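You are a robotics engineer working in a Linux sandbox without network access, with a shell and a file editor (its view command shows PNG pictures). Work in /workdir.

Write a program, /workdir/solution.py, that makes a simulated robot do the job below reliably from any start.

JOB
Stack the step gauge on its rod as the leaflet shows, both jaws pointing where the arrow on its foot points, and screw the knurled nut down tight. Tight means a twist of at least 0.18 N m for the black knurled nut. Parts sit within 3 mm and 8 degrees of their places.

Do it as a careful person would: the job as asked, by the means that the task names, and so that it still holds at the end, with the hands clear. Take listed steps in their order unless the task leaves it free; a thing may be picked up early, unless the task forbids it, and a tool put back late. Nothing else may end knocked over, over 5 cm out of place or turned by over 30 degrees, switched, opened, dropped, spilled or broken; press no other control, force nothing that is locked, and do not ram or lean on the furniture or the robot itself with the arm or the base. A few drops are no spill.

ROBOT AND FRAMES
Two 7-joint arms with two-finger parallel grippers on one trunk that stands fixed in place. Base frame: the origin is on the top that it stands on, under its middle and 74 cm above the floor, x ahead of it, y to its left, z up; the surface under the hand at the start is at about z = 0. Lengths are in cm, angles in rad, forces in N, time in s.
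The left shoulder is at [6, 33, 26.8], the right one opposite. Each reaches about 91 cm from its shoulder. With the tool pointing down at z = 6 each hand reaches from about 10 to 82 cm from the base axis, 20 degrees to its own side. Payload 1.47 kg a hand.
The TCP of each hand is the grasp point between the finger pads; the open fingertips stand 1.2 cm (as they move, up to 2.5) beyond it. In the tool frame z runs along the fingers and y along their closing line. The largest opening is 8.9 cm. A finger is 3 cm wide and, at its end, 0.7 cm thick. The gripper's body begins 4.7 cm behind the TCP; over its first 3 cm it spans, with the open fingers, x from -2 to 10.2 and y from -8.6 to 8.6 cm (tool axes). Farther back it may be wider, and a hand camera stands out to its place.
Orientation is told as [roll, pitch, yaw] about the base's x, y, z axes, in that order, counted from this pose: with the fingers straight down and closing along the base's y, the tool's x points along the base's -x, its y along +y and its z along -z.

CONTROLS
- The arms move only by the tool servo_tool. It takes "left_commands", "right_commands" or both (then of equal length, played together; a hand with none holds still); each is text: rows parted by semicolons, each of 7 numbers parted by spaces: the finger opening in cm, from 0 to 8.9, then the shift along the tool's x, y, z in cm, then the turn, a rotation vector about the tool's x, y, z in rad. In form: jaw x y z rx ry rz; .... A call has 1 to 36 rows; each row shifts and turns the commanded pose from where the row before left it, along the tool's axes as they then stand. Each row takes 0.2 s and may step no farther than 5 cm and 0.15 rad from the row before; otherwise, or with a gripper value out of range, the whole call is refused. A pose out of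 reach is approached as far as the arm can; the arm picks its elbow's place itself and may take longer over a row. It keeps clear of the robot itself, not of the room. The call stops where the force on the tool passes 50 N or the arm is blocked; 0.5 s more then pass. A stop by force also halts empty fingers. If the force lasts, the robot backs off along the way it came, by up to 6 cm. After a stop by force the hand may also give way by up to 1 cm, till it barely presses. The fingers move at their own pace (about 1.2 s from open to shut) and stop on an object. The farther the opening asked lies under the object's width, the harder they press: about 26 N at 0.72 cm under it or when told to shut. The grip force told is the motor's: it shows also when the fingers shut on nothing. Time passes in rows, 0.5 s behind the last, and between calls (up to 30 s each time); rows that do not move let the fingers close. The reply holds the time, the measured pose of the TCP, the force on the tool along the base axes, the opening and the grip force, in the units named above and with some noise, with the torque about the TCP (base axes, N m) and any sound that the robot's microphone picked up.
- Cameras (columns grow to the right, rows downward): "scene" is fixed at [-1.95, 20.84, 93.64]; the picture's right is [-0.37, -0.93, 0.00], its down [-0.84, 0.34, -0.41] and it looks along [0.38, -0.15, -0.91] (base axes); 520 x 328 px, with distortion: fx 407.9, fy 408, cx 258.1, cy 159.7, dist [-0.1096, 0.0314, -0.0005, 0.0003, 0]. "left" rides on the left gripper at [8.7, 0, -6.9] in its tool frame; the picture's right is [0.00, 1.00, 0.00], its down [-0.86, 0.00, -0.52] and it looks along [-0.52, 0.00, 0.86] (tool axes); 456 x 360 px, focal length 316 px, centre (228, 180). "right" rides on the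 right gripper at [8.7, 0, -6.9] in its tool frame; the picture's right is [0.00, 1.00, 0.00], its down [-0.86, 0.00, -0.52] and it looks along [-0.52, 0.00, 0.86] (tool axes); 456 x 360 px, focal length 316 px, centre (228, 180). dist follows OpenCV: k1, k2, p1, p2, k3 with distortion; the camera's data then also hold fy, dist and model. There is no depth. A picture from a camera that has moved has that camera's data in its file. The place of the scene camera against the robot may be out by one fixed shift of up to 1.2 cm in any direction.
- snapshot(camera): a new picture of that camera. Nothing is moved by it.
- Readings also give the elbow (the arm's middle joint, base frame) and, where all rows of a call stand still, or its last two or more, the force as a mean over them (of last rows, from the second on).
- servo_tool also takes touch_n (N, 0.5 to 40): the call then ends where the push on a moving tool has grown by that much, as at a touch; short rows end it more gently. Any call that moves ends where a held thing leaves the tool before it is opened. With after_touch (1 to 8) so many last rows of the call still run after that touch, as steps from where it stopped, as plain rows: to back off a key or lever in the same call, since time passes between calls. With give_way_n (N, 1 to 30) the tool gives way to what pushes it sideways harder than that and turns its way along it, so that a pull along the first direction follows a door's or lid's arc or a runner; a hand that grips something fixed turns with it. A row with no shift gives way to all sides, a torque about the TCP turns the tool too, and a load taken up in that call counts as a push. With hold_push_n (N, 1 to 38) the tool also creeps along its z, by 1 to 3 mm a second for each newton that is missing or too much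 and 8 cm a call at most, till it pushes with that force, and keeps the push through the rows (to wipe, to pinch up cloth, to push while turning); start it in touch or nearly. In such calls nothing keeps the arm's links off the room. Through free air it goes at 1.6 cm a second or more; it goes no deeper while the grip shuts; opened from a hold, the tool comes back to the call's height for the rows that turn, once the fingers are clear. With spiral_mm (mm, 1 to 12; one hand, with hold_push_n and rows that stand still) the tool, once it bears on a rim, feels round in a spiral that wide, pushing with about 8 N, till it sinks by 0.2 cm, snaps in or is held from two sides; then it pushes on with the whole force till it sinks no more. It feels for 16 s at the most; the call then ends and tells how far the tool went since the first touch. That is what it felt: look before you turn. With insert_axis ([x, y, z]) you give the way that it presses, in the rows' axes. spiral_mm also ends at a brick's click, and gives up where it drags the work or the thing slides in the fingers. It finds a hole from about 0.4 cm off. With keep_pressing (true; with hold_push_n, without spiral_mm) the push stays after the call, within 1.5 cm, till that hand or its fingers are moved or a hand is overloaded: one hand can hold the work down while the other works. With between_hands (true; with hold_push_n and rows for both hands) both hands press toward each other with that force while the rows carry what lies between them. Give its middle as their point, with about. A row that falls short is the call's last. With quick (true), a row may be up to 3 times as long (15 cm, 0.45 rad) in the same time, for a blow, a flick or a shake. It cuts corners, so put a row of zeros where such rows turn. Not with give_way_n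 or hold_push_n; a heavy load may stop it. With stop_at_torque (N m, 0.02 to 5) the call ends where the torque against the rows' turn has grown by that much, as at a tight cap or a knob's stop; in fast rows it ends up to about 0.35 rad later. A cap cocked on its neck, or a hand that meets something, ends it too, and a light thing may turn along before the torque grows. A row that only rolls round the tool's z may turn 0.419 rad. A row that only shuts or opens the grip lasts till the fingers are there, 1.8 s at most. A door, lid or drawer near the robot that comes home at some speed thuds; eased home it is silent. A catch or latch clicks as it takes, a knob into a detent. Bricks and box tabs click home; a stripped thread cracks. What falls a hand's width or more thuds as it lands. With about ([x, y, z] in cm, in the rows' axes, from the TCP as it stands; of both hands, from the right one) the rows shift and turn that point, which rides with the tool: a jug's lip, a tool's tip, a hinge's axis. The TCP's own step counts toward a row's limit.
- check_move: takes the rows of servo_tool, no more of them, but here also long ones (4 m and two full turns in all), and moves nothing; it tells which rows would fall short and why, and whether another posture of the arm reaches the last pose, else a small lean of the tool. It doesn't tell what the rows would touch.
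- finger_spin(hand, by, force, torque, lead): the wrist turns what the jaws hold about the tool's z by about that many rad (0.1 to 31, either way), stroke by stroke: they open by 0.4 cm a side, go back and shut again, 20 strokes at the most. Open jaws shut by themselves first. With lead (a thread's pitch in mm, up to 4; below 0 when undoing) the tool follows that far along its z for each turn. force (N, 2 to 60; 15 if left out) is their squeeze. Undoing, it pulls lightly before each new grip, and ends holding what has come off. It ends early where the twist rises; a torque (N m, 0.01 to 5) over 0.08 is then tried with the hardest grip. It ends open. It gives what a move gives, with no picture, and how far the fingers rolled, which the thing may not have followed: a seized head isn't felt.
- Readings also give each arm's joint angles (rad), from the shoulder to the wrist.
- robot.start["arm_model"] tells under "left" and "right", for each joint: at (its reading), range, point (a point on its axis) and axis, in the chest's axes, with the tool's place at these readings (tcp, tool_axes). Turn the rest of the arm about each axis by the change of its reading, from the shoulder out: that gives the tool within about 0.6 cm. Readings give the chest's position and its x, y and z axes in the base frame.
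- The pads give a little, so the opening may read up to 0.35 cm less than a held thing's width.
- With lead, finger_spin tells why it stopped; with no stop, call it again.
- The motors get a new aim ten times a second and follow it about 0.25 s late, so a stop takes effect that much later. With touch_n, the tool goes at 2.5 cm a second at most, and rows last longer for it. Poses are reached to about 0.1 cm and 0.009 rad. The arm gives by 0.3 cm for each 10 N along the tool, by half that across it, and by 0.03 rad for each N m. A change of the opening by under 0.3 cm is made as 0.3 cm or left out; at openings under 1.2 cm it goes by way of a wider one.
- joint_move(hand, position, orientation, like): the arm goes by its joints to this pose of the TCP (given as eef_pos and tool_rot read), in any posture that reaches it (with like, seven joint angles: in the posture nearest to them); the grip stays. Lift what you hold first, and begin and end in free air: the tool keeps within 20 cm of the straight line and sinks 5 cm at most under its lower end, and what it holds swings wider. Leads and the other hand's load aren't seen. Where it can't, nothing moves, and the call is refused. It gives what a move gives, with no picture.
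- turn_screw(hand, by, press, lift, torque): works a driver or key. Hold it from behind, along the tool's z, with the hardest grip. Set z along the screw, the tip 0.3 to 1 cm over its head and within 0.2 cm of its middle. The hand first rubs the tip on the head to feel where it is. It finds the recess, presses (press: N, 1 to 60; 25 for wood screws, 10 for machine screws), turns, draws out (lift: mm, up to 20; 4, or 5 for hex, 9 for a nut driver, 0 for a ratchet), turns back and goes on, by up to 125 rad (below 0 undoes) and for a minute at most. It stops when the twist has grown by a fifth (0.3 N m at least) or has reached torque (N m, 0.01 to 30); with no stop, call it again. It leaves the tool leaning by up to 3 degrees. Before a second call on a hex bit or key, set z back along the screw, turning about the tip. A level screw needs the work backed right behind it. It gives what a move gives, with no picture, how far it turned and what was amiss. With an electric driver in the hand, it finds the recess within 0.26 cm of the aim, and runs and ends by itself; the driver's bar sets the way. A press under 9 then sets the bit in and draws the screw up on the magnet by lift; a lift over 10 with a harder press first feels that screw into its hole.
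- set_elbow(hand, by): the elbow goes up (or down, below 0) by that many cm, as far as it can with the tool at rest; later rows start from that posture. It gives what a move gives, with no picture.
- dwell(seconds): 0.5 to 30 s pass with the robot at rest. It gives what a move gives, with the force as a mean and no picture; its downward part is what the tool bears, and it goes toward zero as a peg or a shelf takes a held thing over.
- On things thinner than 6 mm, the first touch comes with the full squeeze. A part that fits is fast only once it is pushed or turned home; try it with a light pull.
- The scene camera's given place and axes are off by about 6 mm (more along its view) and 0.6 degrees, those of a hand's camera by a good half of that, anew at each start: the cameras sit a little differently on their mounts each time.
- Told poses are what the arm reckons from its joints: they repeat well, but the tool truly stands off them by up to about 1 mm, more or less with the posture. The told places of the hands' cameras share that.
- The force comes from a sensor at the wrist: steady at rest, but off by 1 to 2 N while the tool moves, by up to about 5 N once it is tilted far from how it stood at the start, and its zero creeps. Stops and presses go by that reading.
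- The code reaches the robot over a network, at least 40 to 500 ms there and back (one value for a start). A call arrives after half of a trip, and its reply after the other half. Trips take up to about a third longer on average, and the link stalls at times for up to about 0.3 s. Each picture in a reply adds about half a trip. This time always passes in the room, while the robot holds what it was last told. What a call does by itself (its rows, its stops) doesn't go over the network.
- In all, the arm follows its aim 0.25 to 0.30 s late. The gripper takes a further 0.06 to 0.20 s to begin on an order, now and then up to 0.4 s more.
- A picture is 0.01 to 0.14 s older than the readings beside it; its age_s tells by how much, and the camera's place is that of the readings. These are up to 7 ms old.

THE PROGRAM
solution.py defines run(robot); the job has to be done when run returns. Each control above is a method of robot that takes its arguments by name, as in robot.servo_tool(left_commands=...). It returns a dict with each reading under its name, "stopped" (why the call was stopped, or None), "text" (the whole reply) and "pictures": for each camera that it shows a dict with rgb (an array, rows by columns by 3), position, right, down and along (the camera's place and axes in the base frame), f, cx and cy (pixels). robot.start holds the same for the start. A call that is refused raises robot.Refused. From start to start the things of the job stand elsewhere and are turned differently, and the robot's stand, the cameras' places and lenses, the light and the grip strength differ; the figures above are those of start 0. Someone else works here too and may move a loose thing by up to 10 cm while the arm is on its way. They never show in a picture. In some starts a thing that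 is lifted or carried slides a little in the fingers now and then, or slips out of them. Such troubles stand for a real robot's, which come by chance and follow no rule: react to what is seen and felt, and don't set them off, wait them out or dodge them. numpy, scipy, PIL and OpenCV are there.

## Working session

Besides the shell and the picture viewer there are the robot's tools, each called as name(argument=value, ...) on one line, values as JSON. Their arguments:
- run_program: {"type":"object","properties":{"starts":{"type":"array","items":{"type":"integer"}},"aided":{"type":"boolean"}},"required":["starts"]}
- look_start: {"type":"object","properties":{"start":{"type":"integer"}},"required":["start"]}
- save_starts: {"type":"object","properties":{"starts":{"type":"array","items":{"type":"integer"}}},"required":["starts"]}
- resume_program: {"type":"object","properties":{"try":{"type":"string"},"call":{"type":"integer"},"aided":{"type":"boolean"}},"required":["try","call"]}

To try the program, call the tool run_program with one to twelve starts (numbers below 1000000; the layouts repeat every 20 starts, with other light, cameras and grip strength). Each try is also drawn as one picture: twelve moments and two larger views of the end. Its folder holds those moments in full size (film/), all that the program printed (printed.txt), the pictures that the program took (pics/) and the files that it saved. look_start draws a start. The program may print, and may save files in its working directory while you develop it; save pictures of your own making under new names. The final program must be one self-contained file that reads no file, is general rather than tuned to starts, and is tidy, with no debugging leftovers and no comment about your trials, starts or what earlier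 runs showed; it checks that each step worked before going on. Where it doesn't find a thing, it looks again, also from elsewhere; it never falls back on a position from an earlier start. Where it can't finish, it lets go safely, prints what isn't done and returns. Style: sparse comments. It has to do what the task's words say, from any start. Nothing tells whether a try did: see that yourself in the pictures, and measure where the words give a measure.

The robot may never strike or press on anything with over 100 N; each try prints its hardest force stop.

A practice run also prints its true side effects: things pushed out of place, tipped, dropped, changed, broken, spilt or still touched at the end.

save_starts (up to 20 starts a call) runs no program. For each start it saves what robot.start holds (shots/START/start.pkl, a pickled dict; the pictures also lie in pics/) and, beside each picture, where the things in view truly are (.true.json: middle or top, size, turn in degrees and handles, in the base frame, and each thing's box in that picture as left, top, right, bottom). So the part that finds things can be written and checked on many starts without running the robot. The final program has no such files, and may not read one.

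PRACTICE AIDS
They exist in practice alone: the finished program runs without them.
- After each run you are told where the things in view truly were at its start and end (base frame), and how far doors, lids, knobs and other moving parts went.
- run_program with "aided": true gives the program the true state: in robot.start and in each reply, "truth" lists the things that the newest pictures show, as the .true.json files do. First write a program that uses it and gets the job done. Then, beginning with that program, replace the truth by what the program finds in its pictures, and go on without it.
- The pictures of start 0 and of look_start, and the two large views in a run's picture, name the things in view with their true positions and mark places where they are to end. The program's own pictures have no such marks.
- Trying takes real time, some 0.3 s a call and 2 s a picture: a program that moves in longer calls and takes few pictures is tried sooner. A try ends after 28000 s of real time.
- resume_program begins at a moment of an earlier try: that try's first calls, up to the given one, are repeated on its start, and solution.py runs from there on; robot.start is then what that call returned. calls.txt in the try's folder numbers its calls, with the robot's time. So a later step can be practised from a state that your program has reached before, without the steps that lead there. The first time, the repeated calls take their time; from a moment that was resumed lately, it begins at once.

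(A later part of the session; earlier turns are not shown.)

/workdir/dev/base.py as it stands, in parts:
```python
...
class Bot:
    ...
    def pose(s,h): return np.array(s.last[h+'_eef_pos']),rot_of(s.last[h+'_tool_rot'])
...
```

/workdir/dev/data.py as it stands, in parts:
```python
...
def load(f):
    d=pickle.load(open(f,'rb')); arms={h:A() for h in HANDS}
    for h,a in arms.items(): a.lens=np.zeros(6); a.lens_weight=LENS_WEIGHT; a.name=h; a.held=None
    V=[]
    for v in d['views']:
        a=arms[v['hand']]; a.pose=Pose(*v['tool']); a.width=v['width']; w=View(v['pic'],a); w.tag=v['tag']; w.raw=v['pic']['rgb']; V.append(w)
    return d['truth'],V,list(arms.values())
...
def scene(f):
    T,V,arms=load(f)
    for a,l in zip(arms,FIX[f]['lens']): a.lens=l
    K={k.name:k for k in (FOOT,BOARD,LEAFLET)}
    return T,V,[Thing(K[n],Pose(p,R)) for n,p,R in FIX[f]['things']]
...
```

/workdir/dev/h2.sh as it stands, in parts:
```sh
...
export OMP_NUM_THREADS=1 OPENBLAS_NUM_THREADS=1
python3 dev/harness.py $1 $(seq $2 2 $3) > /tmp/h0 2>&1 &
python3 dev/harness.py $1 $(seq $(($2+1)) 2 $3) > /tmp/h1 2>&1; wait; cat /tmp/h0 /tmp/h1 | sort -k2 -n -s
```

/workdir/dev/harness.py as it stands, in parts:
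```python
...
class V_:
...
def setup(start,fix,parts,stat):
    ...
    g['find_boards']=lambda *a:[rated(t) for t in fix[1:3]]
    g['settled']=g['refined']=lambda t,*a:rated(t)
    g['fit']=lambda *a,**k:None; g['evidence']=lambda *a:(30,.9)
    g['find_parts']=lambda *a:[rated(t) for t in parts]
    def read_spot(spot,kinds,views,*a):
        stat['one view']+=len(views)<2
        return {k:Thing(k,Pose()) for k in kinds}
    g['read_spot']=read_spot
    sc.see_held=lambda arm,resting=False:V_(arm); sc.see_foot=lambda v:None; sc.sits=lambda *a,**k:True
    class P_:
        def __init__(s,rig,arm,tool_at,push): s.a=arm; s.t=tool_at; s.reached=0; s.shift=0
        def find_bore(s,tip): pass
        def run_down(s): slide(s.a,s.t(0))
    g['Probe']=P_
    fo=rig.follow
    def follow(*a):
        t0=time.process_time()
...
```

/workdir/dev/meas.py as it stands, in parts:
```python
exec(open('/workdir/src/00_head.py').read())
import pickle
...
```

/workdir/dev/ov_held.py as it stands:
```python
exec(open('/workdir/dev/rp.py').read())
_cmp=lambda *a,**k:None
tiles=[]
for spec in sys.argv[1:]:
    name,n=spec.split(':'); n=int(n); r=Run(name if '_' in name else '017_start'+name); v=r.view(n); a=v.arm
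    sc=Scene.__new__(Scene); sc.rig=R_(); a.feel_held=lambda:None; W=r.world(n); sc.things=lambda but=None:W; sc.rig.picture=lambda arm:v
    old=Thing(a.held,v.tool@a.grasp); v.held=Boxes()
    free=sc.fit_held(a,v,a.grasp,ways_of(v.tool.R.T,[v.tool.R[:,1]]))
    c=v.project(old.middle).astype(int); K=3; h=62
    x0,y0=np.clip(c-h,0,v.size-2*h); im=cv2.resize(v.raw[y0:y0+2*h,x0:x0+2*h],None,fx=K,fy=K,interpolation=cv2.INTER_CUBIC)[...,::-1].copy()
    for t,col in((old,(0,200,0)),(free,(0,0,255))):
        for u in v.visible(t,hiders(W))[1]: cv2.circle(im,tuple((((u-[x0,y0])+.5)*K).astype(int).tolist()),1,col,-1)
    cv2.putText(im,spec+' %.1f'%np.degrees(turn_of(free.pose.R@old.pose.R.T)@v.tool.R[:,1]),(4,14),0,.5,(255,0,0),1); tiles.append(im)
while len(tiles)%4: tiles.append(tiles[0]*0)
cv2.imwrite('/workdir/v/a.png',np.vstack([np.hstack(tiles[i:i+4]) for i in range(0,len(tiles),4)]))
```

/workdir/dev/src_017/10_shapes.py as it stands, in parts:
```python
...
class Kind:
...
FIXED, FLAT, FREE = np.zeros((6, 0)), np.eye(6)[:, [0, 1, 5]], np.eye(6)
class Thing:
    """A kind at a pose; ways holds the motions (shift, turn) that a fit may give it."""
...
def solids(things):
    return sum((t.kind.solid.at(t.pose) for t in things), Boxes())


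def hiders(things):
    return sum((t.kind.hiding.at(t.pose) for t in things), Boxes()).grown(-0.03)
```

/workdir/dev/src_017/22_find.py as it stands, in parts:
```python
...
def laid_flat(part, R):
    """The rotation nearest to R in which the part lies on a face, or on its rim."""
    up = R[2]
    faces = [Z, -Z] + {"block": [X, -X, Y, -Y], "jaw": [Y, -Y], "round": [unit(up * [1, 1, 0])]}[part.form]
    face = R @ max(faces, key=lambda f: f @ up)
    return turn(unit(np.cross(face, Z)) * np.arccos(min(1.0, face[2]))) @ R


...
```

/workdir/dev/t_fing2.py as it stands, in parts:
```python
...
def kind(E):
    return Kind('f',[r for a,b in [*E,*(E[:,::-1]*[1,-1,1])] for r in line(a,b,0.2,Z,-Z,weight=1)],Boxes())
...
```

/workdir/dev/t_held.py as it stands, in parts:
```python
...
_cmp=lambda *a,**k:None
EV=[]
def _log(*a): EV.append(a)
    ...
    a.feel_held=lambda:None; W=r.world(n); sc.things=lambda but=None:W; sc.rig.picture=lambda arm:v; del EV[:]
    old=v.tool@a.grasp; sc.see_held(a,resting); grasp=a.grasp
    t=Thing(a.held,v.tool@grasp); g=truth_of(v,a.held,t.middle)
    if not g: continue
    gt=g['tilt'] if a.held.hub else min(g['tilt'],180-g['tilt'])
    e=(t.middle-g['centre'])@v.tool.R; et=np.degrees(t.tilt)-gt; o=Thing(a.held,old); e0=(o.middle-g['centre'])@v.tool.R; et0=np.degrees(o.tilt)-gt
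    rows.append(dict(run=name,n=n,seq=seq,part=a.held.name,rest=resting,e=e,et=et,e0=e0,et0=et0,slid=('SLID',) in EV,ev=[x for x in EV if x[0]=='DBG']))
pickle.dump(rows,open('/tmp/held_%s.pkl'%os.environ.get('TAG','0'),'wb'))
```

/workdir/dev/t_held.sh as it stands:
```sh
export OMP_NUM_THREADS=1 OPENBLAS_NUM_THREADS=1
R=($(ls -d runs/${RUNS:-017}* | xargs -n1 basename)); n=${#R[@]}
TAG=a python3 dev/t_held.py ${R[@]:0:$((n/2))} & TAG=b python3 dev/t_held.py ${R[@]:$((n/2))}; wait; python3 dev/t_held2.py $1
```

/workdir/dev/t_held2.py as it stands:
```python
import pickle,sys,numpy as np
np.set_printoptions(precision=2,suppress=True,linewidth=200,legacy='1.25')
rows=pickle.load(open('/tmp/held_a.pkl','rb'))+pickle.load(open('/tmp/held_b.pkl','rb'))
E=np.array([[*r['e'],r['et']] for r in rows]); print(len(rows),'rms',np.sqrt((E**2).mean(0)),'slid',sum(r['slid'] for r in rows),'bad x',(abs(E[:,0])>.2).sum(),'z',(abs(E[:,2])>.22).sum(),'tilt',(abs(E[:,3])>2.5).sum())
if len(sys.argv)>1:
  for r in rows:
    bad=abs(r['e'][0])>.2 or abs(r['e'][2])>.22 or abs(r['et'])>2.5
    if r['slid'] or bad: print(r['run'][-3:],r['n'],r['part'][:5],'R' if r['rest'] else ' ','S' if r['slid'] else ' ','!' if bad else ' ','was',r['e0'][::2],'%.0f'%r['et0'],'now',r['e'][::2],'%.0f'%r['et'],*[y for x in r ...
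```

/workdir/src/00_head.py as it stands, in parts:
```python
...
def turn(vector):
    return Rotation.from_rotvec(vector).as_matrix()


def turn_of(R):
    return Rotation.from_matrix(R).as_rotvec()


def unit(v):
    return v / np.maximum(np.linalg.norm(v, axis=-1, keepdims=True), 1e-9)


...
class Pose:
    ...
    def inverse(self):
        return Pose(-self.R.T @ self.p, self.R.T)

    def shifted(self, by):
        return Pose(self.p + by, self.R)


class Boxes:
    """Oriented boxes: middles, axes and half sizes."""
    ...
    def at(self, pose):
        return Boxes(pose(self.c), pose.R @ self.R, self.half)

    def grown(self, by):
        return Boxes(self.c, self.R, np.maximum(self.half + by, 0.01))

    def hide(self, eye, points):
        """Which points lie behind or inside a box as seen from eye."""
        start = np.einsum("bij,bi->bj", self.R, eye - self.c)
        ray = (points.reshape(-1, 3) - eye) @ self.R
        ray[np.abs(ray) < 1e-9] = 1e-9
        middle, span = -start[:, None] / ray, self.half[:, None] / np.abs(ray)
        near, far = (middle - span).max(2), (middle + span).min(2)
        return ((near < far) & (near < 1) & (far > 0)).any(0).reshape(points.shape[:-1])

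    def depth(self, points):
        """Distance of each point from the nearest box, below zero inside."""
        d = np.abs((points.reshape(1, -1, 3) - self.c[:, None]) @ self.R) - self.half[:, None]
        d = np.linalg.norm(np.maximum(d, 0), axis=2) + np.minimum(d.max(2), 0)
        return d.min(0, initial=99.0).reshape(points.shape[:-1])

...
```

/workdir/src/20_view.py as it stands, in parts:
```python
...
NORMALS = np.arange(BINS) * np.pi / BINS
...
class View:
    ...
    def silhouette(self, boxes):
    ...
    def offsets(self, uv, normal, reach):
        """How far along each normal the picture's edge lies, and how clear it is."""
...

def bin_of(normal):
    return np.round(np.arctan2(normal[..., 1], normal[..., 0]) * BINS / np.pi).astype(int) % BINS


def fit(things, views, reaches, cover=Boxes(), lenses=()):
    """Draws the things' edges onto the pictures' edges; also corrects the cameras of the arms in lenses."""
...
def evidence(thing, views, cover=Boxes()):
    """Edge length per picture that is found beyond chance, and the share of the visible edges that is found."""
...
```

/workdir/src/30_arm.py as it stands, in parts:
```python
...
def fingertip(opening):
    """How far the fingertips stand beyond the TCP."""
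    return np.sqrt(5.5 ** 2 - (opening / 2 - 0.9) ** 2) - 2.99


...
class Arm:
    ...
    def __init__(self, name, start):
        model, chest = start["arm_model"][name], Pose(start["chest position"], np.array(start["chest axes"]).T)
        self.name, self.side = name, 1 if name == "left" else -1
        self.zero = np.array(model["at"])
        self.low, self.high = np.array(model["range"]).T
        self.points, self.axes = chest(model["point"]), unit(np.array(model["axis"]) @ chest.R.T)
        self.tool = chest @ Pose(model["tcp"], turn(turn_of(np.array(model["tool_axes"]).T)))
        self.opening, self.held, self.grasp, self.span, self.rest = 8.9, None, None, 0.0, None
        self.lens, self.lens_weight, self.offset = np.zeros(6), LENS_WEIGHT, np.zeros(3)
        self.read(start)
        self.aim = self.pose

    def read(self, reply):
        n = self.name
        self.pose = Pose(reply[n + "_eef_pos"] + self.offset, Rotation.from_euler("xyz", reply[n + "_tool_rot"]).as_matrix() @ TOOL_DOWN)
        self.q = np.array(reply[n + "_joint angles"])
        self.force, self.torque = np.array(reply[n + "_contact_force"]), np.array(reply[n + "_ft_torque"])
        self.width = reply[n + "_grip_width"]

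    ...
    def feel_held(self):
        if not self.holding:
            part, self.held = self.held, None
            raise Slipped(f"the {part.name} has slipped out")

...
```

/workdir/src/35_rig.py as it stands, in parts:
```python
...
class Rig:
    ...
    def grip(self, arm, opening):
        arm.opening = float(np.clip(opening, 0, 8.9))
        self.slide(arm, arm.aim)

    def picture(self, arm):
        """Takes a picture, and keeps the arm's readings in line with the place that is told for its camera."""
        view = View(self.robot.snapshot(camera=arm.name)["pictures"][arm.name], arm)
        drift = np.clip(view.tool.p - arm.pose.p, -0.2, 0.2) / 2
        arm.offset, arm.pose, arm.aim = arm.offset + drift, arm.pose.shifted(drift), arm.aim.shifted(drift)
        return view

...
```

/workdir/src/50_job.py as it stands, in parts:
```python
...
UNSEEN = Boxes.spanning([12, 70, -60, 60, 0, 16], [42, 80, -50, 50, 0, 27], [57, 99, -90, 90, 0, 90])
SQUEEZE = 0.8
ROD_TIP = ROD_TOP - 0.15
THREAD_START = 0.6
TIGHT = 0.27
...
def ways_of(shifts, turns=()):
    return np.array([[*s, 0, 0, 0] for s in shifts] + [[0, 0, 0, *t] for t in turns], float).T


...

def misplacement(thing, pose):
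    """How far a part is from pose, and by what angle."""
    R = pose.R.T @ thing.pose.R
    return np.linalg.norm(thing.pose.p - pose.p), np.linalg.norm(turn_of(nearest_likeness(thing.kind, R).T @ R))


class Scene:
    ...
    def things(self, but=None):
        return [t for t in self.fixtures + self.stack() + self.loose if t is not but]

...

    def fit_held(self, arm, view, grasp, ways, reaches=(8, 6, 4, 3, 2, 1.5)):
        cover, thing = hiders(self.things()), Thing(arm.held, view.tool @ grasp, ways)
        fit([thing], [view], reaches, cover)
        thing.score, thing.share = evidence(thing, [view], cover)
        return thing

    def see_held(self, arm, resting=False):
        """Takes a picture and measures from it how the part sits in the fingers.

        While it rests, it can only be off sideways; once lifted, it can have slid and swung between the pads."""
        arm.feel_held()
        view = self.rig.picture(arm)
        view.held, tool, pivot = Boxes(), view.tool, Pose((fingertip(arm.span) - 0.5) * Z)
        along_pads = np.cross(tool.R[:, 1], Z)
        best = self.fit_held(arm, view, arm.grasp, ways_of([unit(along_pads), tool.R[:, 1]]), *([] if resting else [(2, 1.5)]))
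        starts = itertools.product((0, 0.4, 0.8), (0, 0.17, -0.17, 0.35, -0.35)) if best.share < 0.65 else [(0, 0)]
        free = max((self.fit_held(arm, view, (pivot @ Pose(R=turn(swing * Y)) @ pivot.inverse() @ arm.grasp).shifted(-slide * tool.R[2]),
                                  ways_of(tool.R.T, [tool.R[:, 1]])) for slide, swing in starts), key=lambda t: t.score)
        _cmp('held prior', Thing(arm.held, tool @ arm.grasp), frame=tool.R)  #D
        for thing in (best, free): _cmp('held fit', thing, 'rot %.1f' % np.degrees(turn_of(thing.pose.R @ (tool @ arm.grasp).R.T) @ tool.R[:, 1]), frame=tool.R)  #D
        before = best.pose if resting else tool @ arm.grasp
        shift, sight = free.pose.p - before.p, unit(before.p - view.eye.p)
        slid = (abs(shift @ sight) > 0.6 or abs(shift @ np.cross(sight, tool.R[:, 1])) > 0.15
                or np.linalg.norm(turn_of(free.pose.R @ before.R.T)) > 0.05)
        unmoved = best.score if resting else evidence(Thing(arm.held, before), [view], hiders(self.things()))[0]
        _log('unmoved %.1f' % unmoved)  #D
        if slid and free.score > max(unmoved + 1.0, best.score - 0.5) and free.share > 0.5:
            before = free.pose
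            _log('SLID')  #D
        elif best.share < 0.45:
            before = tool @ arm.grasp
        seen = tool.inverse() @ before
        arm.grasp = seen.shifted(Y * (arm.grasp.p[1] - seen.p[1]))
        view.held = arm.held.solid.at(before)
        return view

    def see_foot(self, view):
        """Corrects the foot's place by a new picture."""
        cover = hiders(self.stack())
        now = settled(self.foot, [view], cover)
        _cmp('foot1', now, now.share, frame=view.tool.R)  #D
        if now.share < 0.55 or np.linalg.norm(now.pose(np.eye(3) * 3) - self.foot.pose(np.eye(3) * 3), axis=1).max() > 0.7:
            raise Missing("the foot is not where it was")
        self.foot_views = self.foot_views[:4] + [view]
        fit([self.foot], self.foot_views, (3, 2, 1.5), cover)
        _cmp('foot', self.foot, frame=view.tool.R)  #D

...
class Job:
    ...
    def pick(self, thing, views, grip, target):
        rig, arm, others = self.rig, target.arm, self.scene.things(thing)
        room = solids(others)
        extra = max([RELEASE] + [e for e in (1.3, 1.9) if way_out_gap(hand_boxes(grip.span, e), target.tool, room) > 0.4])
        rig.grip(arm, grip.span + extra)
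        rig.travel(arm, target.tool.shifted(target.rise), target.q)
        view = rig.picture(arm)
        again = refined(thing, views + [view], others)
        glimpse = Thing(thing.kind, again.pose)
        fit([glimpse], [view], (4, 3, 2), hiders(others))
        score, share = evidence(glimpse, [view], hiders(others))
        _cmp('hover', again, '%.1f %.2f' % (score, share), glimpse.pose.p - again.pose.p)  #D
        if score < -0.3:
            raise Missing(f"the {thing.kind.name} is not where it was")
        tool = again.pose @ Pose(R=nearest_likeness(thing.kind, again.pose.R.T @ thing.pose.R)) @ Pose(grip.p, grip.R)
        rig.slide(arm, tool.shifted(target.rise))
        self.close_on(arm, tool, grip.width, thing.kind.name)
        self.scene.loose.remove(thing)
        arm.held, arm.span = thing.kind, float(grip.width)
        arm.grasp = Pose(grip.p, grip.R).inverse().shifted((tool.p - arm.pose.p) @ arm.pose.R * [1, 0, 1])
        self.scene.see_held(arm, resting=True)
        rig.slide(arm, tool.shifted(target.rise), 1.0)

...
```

View /workdir/v/a.png

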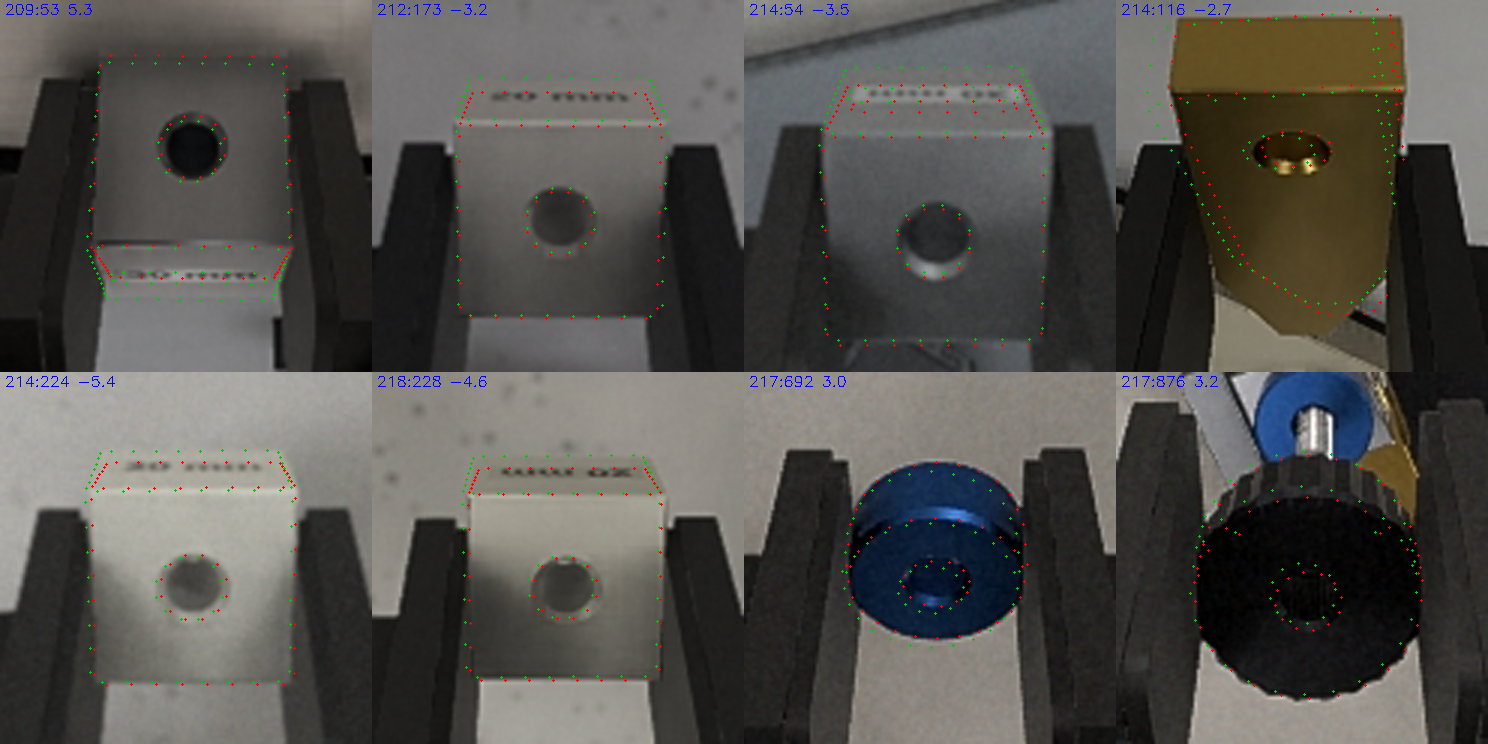

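```bash
cd /workdir; export OMP_NUM_THREADS=1 OPENBLAS_NUM_THREADS=1; python3 - <<'E'
p='src/00_head.py'; s=open(p).read()
old=s[s.index('    def hide(self'):s.index('    def depth(self')]
new='''    def entry(self, eye, points):
        """At what share of the way from eye to each point the first box is met."""
        start = np.einsum("bij,bi->bj", self.R, eye - self.c)
        ray = (points.reshape(-1, 3) - eye) @ self.R
        ray[np.abs(ray) < 1e-9] = 1e-9
        middle, span = -start[:, None] / ray, self.half[:, None] / np.abs(ray)
        near, far = (middle - span).max(2), (middle + span).min(2)
        return np.where((near < far) & (far > 0), near, np.inf).min(0, initial=np.inf).reshape(points.shape[:-1])

    def hide(self, eye, points):
        return self.entry(eye, points) < 1

'''
s=s.replace(old,new); open(p,'w').write(s)
p='src/20_view.py'; s=open(p).read()
s=s.replace('''def bin_of(normal):''','''def looks_of(thing, view, frame):
    """A kind made of the level edges that the picture shows on a part, print and all, in the given frame."""
    bins, v, u = np.nonzero(view.edges > np.maximum(0.45, 0.99 * view.edges.max(0)))
    normal = np.c_[np.cos(NORMALS[bins]), np.sin(NORMALS[bins])]
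    near = view.silhouette(solids([thing]).grown(0.1))[v, u] & (np.abs(normal[:, 1]) > 0.3) & ((u + v) % 3 == 0)
    uv, normal, eye = np.c_[u, v][near], normal[near], view.eye
    uv = uv + view.offsets(uv, normal, 1.5)[0][:, None] * normal
    rays = np.c_[(uv - view.centre) / view.f, np.ones(len(uv))] @ eye.R.T
    exact, wide = (solids([thing]).grown(by).entry(eye.p, eye.p + rays) for by in (0.0, 0.1))
    depth = np.where(exact < wide + 0.5, exact, wide + 0.1)
    tangent, facing = np.c_[-normal[:, 1], normal[:, 0], 0 * depth.clip(0, 1)] @ eye.R.T @ frame.R, -unit(rays) @ frame.R
    rows = np.c_[frame.inverse()(eye.p + rays * np.minimum(depth, 99)[:, None]), tangent, facing, facing, 0 * bins[near], 3 * depth / view.f]
    return Kind(thing.kind.name, rows[depth < 99], Boxes())


def bin_of(normal):''')
open(p,'w').write(s)
p='src/50_job.py'; s=open(p).read()
old=s[s.index('    def fit_held('):s.index('    def see_foot(')]
new='''    def fit_held(self, kind, view, grasp, ways, reaches=(8, 6, 4, 3, 2, 1.5)):
        cover, thing = hiders(self.things()), Thing(kind, view.tool @ grasp, ways)
        fit([thing], [view], reaches, cover)
        thing.score, thing.share = evidence(thing, [view], cover)
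        return thing

    def see_taken(self, arm, flat):
        """Measures how the part sits in the fingers that have just shut on it, and notes how it looks there."""
        view = self.rig.picture(arm)
        view.held, axes = Boxes(), view.tool.R.T
        best = self.fit_held(arm.held, view, arm.grasp, ways_of([unit(np.cross(axes[1], Z)), axes[1]]))
        if not flat:
            free = self.fit_held(arm.held, view, arm.grasp, ways_of(axes, [axes[1]]))
            best = free if free.score > best.score + 1.0 else best
        if best.share < 0.45:
            best = Thing(arm.held, view.tool @ arm.grasp)
        seen = view.tool.inverse() @ best.pose
        arm.grasp = seen.shifted(Y * (arm.grasp.p[1] - seen.p[1]))
        arm.looks = looks_of(best, view, view.tool @ arm.grasp)
        _cmp('taken', best, len(arm.looks.edges), frame=view.tool.R)  #D

    def see_held(self, arm):
        """Takes a picture and measures from it whether the part has slid or swung between the pads."""
        arm.feel_held()
        view = self.rig.picture(arm)
        view.held, axes, pivot = Boxes(), view.tool.R.T, Pose((fingertip(arm.span) - 0.5) * Z)
        still = self.fit_held(arm.looks, view, arm.grasp, FIXED, ())
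        _log('DBG', 'still %.2f' % still.share)  #D
        if still.share < 0.6:
            starts = [(pivot @ Pose(R=turn(swing * Y)) @ pivot.inverse() @ arm.grasp).shifted(-slide * axes[:, 2])
                      for slide in (-0.3, 0, 0.3, 0.7, 1.2) for swing in (0, 0.12, -0.12, 0.3, -0.3)]
            moved = max((self.fit_held(arm.looks, view, grasp, ways_of(axes[::2], [axes[1]]), (5, 4, 3, 2, 1.5))
                         for grasp in starts), key=lambda t: t.score)
            _log('DBG', 'moved %.2f' % moved.share)  #D
            if moved.share > max(0.45, still.share + 0.12):
                arm.grasp = view.tool.inverse() @ moved.pose
                _log('SLID')  #D
        _cmp('held', Thing(arm.held, view.tool @ arm.grasp), frame=view.tool.R)  #D
        view.held = arm.held.solid.at(view.tool @ arm.grasp)
        return view

'''
s=s.replace(old,new)
s=s.replace('''        arm.grasp = Pose(grip.p, grip.R).inverse().shifted((tool.p - arm.pose.p) @ arm.pose.R * [1, 0, 1])
        self.scene.see_held(arm, resting=True)
''','''        grasp = Pose(grip.p, grip.R).inverse().shifted((tool.p - arm.pose.p) @ arm.pose.R)
        arm.grasp = between_pads(arm.held, grasp, arm.span)
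        self.scene.see_taken(arm, again.ways is FLAT)
''')
s=s.replace('''def misplacement(''','''def between_pads(part, grasp, width):
    """The part's pose in the tool once the closing pads have turned and centred it."""
    sideways, pivot = turn(X * np.pi / 2), (fingertip(width) - 0.5) * Z
    R = sideways.T @ laid_flat(part, sideways @ grasp.R) @ grasp.R.T if width < 5 else np.eye(3)
    grasp = Pose(pivot - R @ pivot, R) @ grasp
    return grasp.shifted(-Y * grasp(part.middle)[1])


def misplacement(''')
open(p,'w').write(s)
p='src/30_arm.py'; s=open(p).read()
s=s.replace("        self.opening, self.held, self.grasp, self.span, self.rest = 8.9, None, None, 0.0, None\n","        self.opening, self.rest = 8.9, None\n        self.held, self.grasp, self.looks, self.span = None, None, None, 0.0\n")
open(p,'w').write(s)
p='dev/t_held.py'; s=open(p).read()
s=s.replace("old=v.tool@a.grasp; sc.see_held(a,resting); grasp=a.grasp","""old=v.tool@a.grasp
    if resting:
        flat=np.linalg.norm(turn_of(laid_flat(a.held,old.R)@old.R.T))<.015
        a.grasp=between_pads(a.held,a.grasp,a.span); sc.see_taken(a,flat); EV.append(('DBG','n%d'%len(a.looks.edges)))
    else: sc.see_held(a)
    grasp=a.grasp""").replace(r"\nheld prior'",r"\n(held|taken|DBG)'")
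open(p,'w').write(s)
p='dev/harness.py'; s=open(p).read()
s=s.replace("sc.see_held=lambda arm,resting=False:V_(arm);","sc.see_held=sc.see_taken=lambda arm,flat=False:V_(arm);")
open(p,'w').write(s)
E
time bash dev/t_held.sh v
```

```text
501 rms [0.11 0.06 0.06 1.38] slid 13 bad x 28 z 11 tilt 20
209 83 30 mm   S   was [ 0.03 -0.1 ] -4 now [ 0.04 -0.01] 0 still 0.36 moved 0.58
209 342 jaw     ! was [0.23 0.03] 0 now [0.23 0.03] 0 still 0.73
209 543 nut R   ! was [ 0.12 -0.03] 0 now [ 0.22 -0.04] 0 n474
209 571 nut     ! was [ 0.24 -0.06] 0 now [ 0.24 -0.06] 0 still 0.60 moved 0.61
210 248 10 mm   S   was [ 0.05 -0.09] -6 now [0.06 0.  ] 2 still 0.40 moved 0.73
210 322 jaw   S   was [ 0.06 -0.31] -4 now [ 0.09 -0.01] 1 still 0.49 moved 0.77
210 344 jaw   S   was [ 0.11 -0.04] -4 now [0.07 0.12] -1 still 0.47 moved 0.63
210 459 15 mm   S ! was [-0.01 -0.24] -1 now [ 0.15 -0.07] -10 still 0.27 moved 0.49
210 579 nut R   ! was [ 0.14 -0.11] 0 now [ 0.46 -0.3 ] 0 n371
210 581 nut     ! was [ 0.41 -0.36] -0 now [ 0.41 -0.36] -0 still 0.55 moved 0.55
210 585 nut     ! was [ 0.36 -0.34] -0 now [ 0.36 -0.34] -0 still 0.53 moved 0.53
211 249 20 mm   S ! was [ 0.02 -0.14] -6 now [-0.02  0.27] 8 still 0.45 moved 0.65
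211 251 20 mm     ! was [-0.04  0.3 ] 8 now [-0.04  0.3 ] 8 still 0.65
212 222 10 mm R   ! was [-0.03  0.07] -4 now [0.  0.1] -4 n423
212 224 10 mm     ! was [0.   0.07] -4 now [0.   0.07] -4 still 0.65
212 389 colla R   ! was [ 0.1  -0.01] -0 now [ 0.26 -0.01] -0 n295
212 391 colla     ! was [ 0.21 -0.08] -0 now [ 0.21 -0.08] -0 still 0.62
212 412 colla R   ! was [ 0.16 -0.01] 0 now [ 0.22 -0.01] 0 n299
212 418 colla   S   was [0.1  0.21] 0 now [ 0.06 -0.02] 2 still 0.17 moved 0.61
214 58 30 mm   S ! was [ 0.11 -0.21] -9 now [ 0.08 -0.2 ] 7 still 0.20 moved 0.52
214 60 30 mm     ! was [ 0.12 -0.21] 6 now [ 0.12 -0.21] 6 still 0.49 moved 0.50
214 228 20 mm     ! was [0.22 0.  ] 3 now [0.22 0.  ] 3 still 0.42 moved 0.49
214 230 20 mm     ! was [0.14 0.03] 3 now [0.14 0.03] 3 still 0.43 moved 0.50
214 434 15 mm   S ! was [-0.02 -0.09] -6 now [0.04 0.25] 9 still 0.60 moved 0.74
214 436 15 mm     ! was [0.07 0.18] 9 now [0.07 0.18] 9 still 0.76
214 535 15 mm     ! was [0.03 0.24] 8 now [0.03 0.24] 8 still 0.75
215 60 30 mm     ! was [ 0.23 -0.08] 0 now [ 0.23 -0.08] 0 still 0.45 moved 0.48
217 164 20 mm R   ! was [ 0.07 -0.05] -0 now [ 0.36 -0.22] -0 n309
217 166 20 mm     ! was [ 0.3  -0.23] -0 now [ 0.3  -0.23] -0 still 0.63
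217 170 20 mm     ! was [ 0.3  -0.17] 0 now [ 0.3  -0.17] 0 still 0.53 moved 0.59
217 187 20 mm R   ! was [-0.15 -0.19] 6 now [ 0.07 -0.14] 6 n480
217 189 20 mm     ! was [ 0.09 -0.11] 6 now [ 0.09 -0.11] 6 still 0.62
217 193 20 mm     ! was [ 0.1 -0.1] -6 now [ 0.1 -0.1] -6 still 0.48 moved 0.51
217 196 20 mm     ! was [ 0.13 -0.12] -6 now [ 0.13 -0.12] -6 still 0.51 moved 0.53
217 200 20 mm     ! was [ 0.07 -0.14] 6 now [ 0.07 -0.14] 6 still 0.48 moved 0.54
217 272 10 mm R   ! was [-0.07 -0.05] 0 now [ 0.2  -0.05] 0 n414
217 562 15 mm     ! was [ 0.21 -0.  ] 1 now [ 0.21 -0.  ] 1 still 0.62
217 627 colla   S   was [0.08 0.14] -0 now [0.01 0.01] -1 still 0.15 moved 0.62
217 631 colla     ! was [-0.21  0.01] -1 now [-0.21  0.01] -1 still 0.58 moved 0.59
217 835 nut   S   was [ 0.03 -0.42] 2 now [ 0.1  -0.16] 0 still 0.15 moved 0.46
218 307 10 mm     ! was [ 0.2  -0.06] 0 now [ 0.2  -0.06] 0 still 0.50 moved 0.51
227 127 jaw R   ! was [ 0.16 -0.04] 0 now [ 0.27 -0.04] 0 n572
227 129 jaw     ! was [ 0.32 -0.05] 1 now [ 0.32 -0.05] 1 still 0.45 moved 0.45
227 133 jaw     ! was [0.22 0.01] 0 now [0.22 0.01] 0 still 0.36 moved 0.37
227 135 jaw     ! was [0.23 0.05] 0 now [0.23 0.05] 0 still 0.36 moved 0.36
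227 529 nut R   ! was [ 0.22 -0.02] 0 now [ 0.25 -0.02] 0 n543
227 531 nut     ! was [ 0.21 -0.01] 0 now [ 0.21 -0.01] 0 still 0.48 moved 0.48
228 58 30 mm   S   was [-0.12 -0.17] -8 now [-0.1  -0.01] -0 still 0.32 moved 0.55
228 216 20 mm R   ! was [ 0.07 -0.  ] 0 now [ 0.23 -0.01] 0 n297
228 326 jaw     ! was [ 0.2  -0.24] -2 now [ 0.2  -0.24] -2 still 0.56 moved 0.61
228 350 jaw   S ! was [ 0.03 -0.08] -4 now [ 0.29 -0.21] 1 still 0.42 moved 0.61
228 352 jaw     ! was [ 0.33 -0.23] -1 now [ 0.33 -0.23] -1 still 0.59 moved 0.59
228 569 nut R   ! was [-0.11 -0.1 ] 3 now [ 0.03 -0.03] 3 n362
228 571 nut     ! was [ 0.07 -0.06] 3 now [ 0.07 -0.06] 3 still 0.62
228 575 nut     ! was [0.04 0.  ] 3 now [0.04 0.  ] 3 still 0.62
real	1m23.919s
user	2m38.075s
sys	0m0.722s
```

```bash
cd /workdir; export OMP_NUM_THREADS=1 OPENBLAS_NUM_THREADS=1; python3 - <<'E'
p='src/20_view.py'; s=open(p).read()
s=s.replace("np.maximum(0.45, 0.99","np.maximum(0.6, 0.99")
open(p,'w').write(s)
p='src/50_job.py'; s=open(p).read()
old=s[s.index('        still = self.fit_held(arm.looks'):s.index("        _cmp('held', Thing")]
new='''        still = self.fit_held(arm.looks, view, arm.grasp, FIXED, ())
        _log('DBG', 'still %.2f' % still.share)  #D
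        if still.share < 0.7:
            both = Kind(arm.held.name, np.r_[arm.held.edges, arm.looks.edges * ([1] * 13 + [WT])], Boxes())
            starts = [(pivot @ Pose(R=turn(swing * Y)) @ pivot.inverse() @ arm.grasp).shifted(-slide * axes[:, 2])
                      for slide in (-0.3, 0, 0.4, 0.9) for swing in (0, 0.15, -0.15, 0.35, -0.35)]
            moved = max((self.fit_held(both, view, grasp, ways_of(axes, [axes[1]]), (5, 4, 3, 2, 1.5))
                         for grasp in starts), key=lambda t: t.score)
            grasp = view.tool.inverse() @ moved.pose
            share = self.fit_held(arm.looks, view, grasp, FIXED, ()).share
            _log('DBG', 'moved %.2f %.2f' % (share, moved.share))  #D
            if share > still.share + 0.1 and moved.share > 0.45:
                arm.grasp = grasp.shifted(Y * (arm.grasp.p[1] - grasp.p[1]))
                _log('SLID')  #D
'''
s=s.replace(old,new).replace("SQUEEZE = 0.8\n","SQUEEZE = 0.8\nimport os; WT=float(os.environ.get('WT',.5))\n")
open(p,'w').write(s)
E
time bash dev/t_held.sh v | grep -v " R  \|    ! " ; python3 - <<'E'
import pickle,numpy as np
rows=pickle.load(open('/tmp/held_a.pkl','rb'))+pickle.load(open('/tmp/held_b.pkl','rb'))
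s=np.array([float(r['ev'][0][1].split()[1]) for r in rows if not r['rest'] and not r['slid']]); print(np.percentile(s,[0,5,25,50,75,95]))
g=np.array([float(r['ev'][1][1].split()[1])-float(r['ev'][0][1].split()[1]) for r in rows if not r['rest'] and len(r['ev'])>1]); print(np.sort(g)[-30:])
E
```

```text
501 rms [0.11 0.06 0.06 1.14] slid 13 bad x 25 z 10 tilt 15
209 83 30 mm   S   was [ 0.03 -0.1 ] -4 now [ 0.05 -0.02] 0 still 0.40 moved 0.68 0.78
210 248 10 mm   S   was [ 0.05 -0.09] -6 now [-0.01  0.  ] -0 still 0.43 moved 0.73 0.85
210 322 jaw   S   was [ 0.06 -0.31] -4 now [0.03 0.04] 1 still 0.51 moved 0.81 0.86
210 344 jaw   S   was [ 0.11 -0.04] -4 now [-0.04  0.21] -2 still 0.52 moved 0.67 0.75
210 459 15 mm   S   was [-0.01 -0.24] -1 now [-0.01  0.03] 2 still 0.29 moved 0.59 0.77
211 249 20 mm   S   was [ 0.02 -0.14] -6 now [ 0.05 -0.06] -0 still 0.49 moved 0.64 0.63
212 418 colla   S   was [0.1  0.21] 0 now [0.02 0.02] 1 still 0.17 moved 0.70 0.79
214 58 30 mm   S   was [ 0.11 -0.21] -9 now [0.12 0.03] 1 still 0.22 moved 0.50 0.67
214 434 15 mm   S ! was [-0.02 -0.09] -6 now [-0.03  0.31] 9 still 0.64 moved 0.78 0.82
217 627 colla   S   was [0.08 0.14] -0 now [ 0.08 -0.05] -0 still 0.17 moved 0.63 0.78
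217 835 nut   S   was [ 0.03 -0.42] 2 now [-0.02 -0.03] -1 still 0.15 moved 0.56 0.69
228 58 30 mm   S   was [-0.12 -0.17] -8 now [-0.07 -0.04] -0 still 0.34 moved 0.57 0.71
228 350 jaw   S   was [ 0.03 -0.08] -4 now [ 0.13 -0.07] 0 still 0.46 moved 0.63 0.74
[0.44 0.52 0.61 0.67 0.72 0.79]
[0.01 0.01 0.01 0.02 0.02 0.02 0.02 0.03 0.03 0.03 0.04 0.05 0.05 0.06
 0.07 0.08 0.08 0.14 0.15 0.15 0.17 0.23 0.28 0.28 0.3  0.3  0.3  0.41
 0.46 0.53]
real	1m2.357s
user	2m1.681s
sys	0m0.536s
```

```bash
cd /workdir; export OMP_NUM_THREADS=1 OPENBLAS_NUM_THREADS=1; WT=0.15 bash dev/t_held.sh v | grep -v " R  \|    ! "; sed -i 's/sc.fit_held(a,v,/sc.fit_held(a.held,v,/' dev/ov_held.py;  python3 dev/ov_held.py 214:411 214:434 214:436 217:187 217:193 228:324 228:326 214:228 2>&1 | tail -3; grep -n "snapshot" runs/017_start214/log.txt | awk '{print $2}' | tr '\n' ' ' | cut -c200-520;  grep "snapshot" runs/017_start228/log.txt | awk '{print $1}' | tr '\n' ' ' | cut -c200-420
```

```text
501 rms [0.11 0.06 0.06 1.03] slid 12 bad x 25 z 6 tilt 16
209 83 30 mm   S   was [ 0.03 -0.1 ] -4 now [ 0.05 -0.02] 0 still 0.40 moved 0.67 0.82
210 248 10 mm   S   was [ 0.05 -0.09] -6 now [-0.03  0.03] -1 still 0.43 moved 0.73 0.91
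210 322 jaw   S   was [ 0.06 -0.31] -4 now [0.05 0.03] 1 still 0.51 moved 0.80 0.88
210 344 jaw   S   was [ 0.11 -0.04] -4 now [0.06 0.12] -0 still 0.52 moved 0.65 0.79
210 459 15 mm   S   was [-0.01 -0.24] -1 now [-0.03  0.05] 1 still 0.29 moved 0.58 0.87
212 418 colla   S   was [0.1  0.21] 0 now [0.   0.05] 0 still 0.17 moved 0.69 0.85
214 58 30 mm   S   was [ 0.11 -0.21] -9 now [0.11 0.03] 1 still 0.22 moved 0.50 0.76
214 531 15 mm   S   was [-0.01 -0.16] 7 now [ 0.09 -0.13] 1 still 0.63 moved 0.76 0.83
217 627 colla   S   was [0.08 0.14] -0 now [ 0.12 -0.08] 1 still 0.17 moved 0.60 0.85
217 835 nut   S   was [ 0.03 -0.42] 2 now [-0.06  0.02] -1 still 0.15 moved 0.55 0.77
228 58 30 mm   S   was [-0.12 -0.17] -8 now [-0.06 -0.05] -0 still 0.34 moved 0.57 0.78
228 350 jaw   S   was [ 0.03 -0.08] -4 now [ 0.11 -0.05] 0 still 0.46 moved 0.62 0.78
    points, uv, normal, length = self.trace(thing.kind.edges, thing.pose.R, thing.pose.p)
                                            ^^^^^^^^^^^^^^^^
AttributeError: 'NoneType' object has no attribute 'edges'
#215 #218 #222 #224 #228 #230 #255 #258 #263 #265 #268 #272 #274 #277 #279 #305 #308 #315 #317 #325 #329 #331 #335 #342 #344 #347 #351 #353 #356 #358 #392 #395 #399 #403 #411 #415 #417 #434 #436 #528 #531 #535 #547 #549 #552 #556 #558 #561 #563 #590 #593 #600 #602 #605 #609 #611 #615 #617 #620 #624 #636 #638 #647 #649 #
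#158 #160 #197 #200 #207 #209 #212 #216 #218 #221 #223 #251 #254 #259 #261 #264 #268 #270 #274 #276 #301 #304 #311 #313 #316 #320 #322 #326 #333 #336 #340 #344 #346 #350 #352 #388 #391 #398 #400 #408 #412 #421 #424 #426 #
```

```bash
cd /workdir; export OMP_NUM_THREADS=1 OPENBLAS_NUM_THREADS=1; sed -i 's/share > still.share + 0.1 and/share > still.share + 0.05 and/; s/if still.share < 0.7:/if still.share < 0.72:/' src/50_job.py; WT=0.25 bash dev/t_held.sh v | grep -v " R  \|    ! ";  python3 dev/ov_held.py 214:415 214:434 214:436 217:187 217:193 228:320 228:326 214:228 2>&1 | tail -3
```

```text
501 rms [0.11 0.06 0.06 0.89] slid 15 bad x 25 z 6 tilt 10
209 83 30 mm   S   was [ 0.03 -0.1 ] -4 now [ 0.05 -0.02] 0 still 0.40 moved 0.67 0.81
210 248 10 mm   S   was [ 0.05 -0.09] -6 now [-0.02  0.02] -0 still 0.43 moved 0.73 0.89
210 322 jaw   S   was [ 0.06 -0.31] -4 now [0.04 0.04] 1 still 0.51 moved 0.81 0.87
210 344 jaw   S   was [ 0.11 -0.04] -4 now [0.07 0.11] -0 still 0.52 moved 0.65 0.77
210 459 15 mm   S   was [-0.01 -0.24] -1 now [-0.03  0.05] 1 still 0.29 moved 0.58 0.83
211 249 20 mm   S   was [ 0.02 -0.14] -6 now [ 0.04 -0.05] -0 still 0.49 moved 0.55 0.65
211 607 nut   S   was [ 0.06 -0.04] -2 now [0.02 0.06] -1 still 0.46 moved 0.52 0.68
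212 418 colla   S   was [0.1  0.21] 0 now [0.01 0.04] 1 still 0.17 moved 0.70 0.83
214 58 30 mm   S   was [ 0.11 -0.21] -9 now [0.11 0.03] 1 still 0.22 moved 0.50 0.72
214 228 20 mm   S ! was [0.22 0.  ] 3 now [0.23 0.01] 0 still 0.51 moved 0.57 0.71
214 434 15 mm   S   was [-0.02 -0.09] -6 now [-0.08  0.12] 0 still 0.64 moved 0.73 0.78
217 627 colla   S   was [0.08 0.14] -0 now [ 0.11 -0.08] 0 still 0.17 moved 0.60 0.82
217 835 nut   S   was [ 0.03 -0.42] 2 now [-0.05  0.01] -1 still 0.15 moved 0.55 0.74
228 58 30 mm   S   was [-0.12 -0.17] -8 now [-0.07 -0.05] -0 still 0.34 moved 0.57 0.75
228 350 jaw   S   was [ 0.03 -0.08] -4 now [ 0.11 -0.06] 0 still 0.46 moved 0.62 0.77
```

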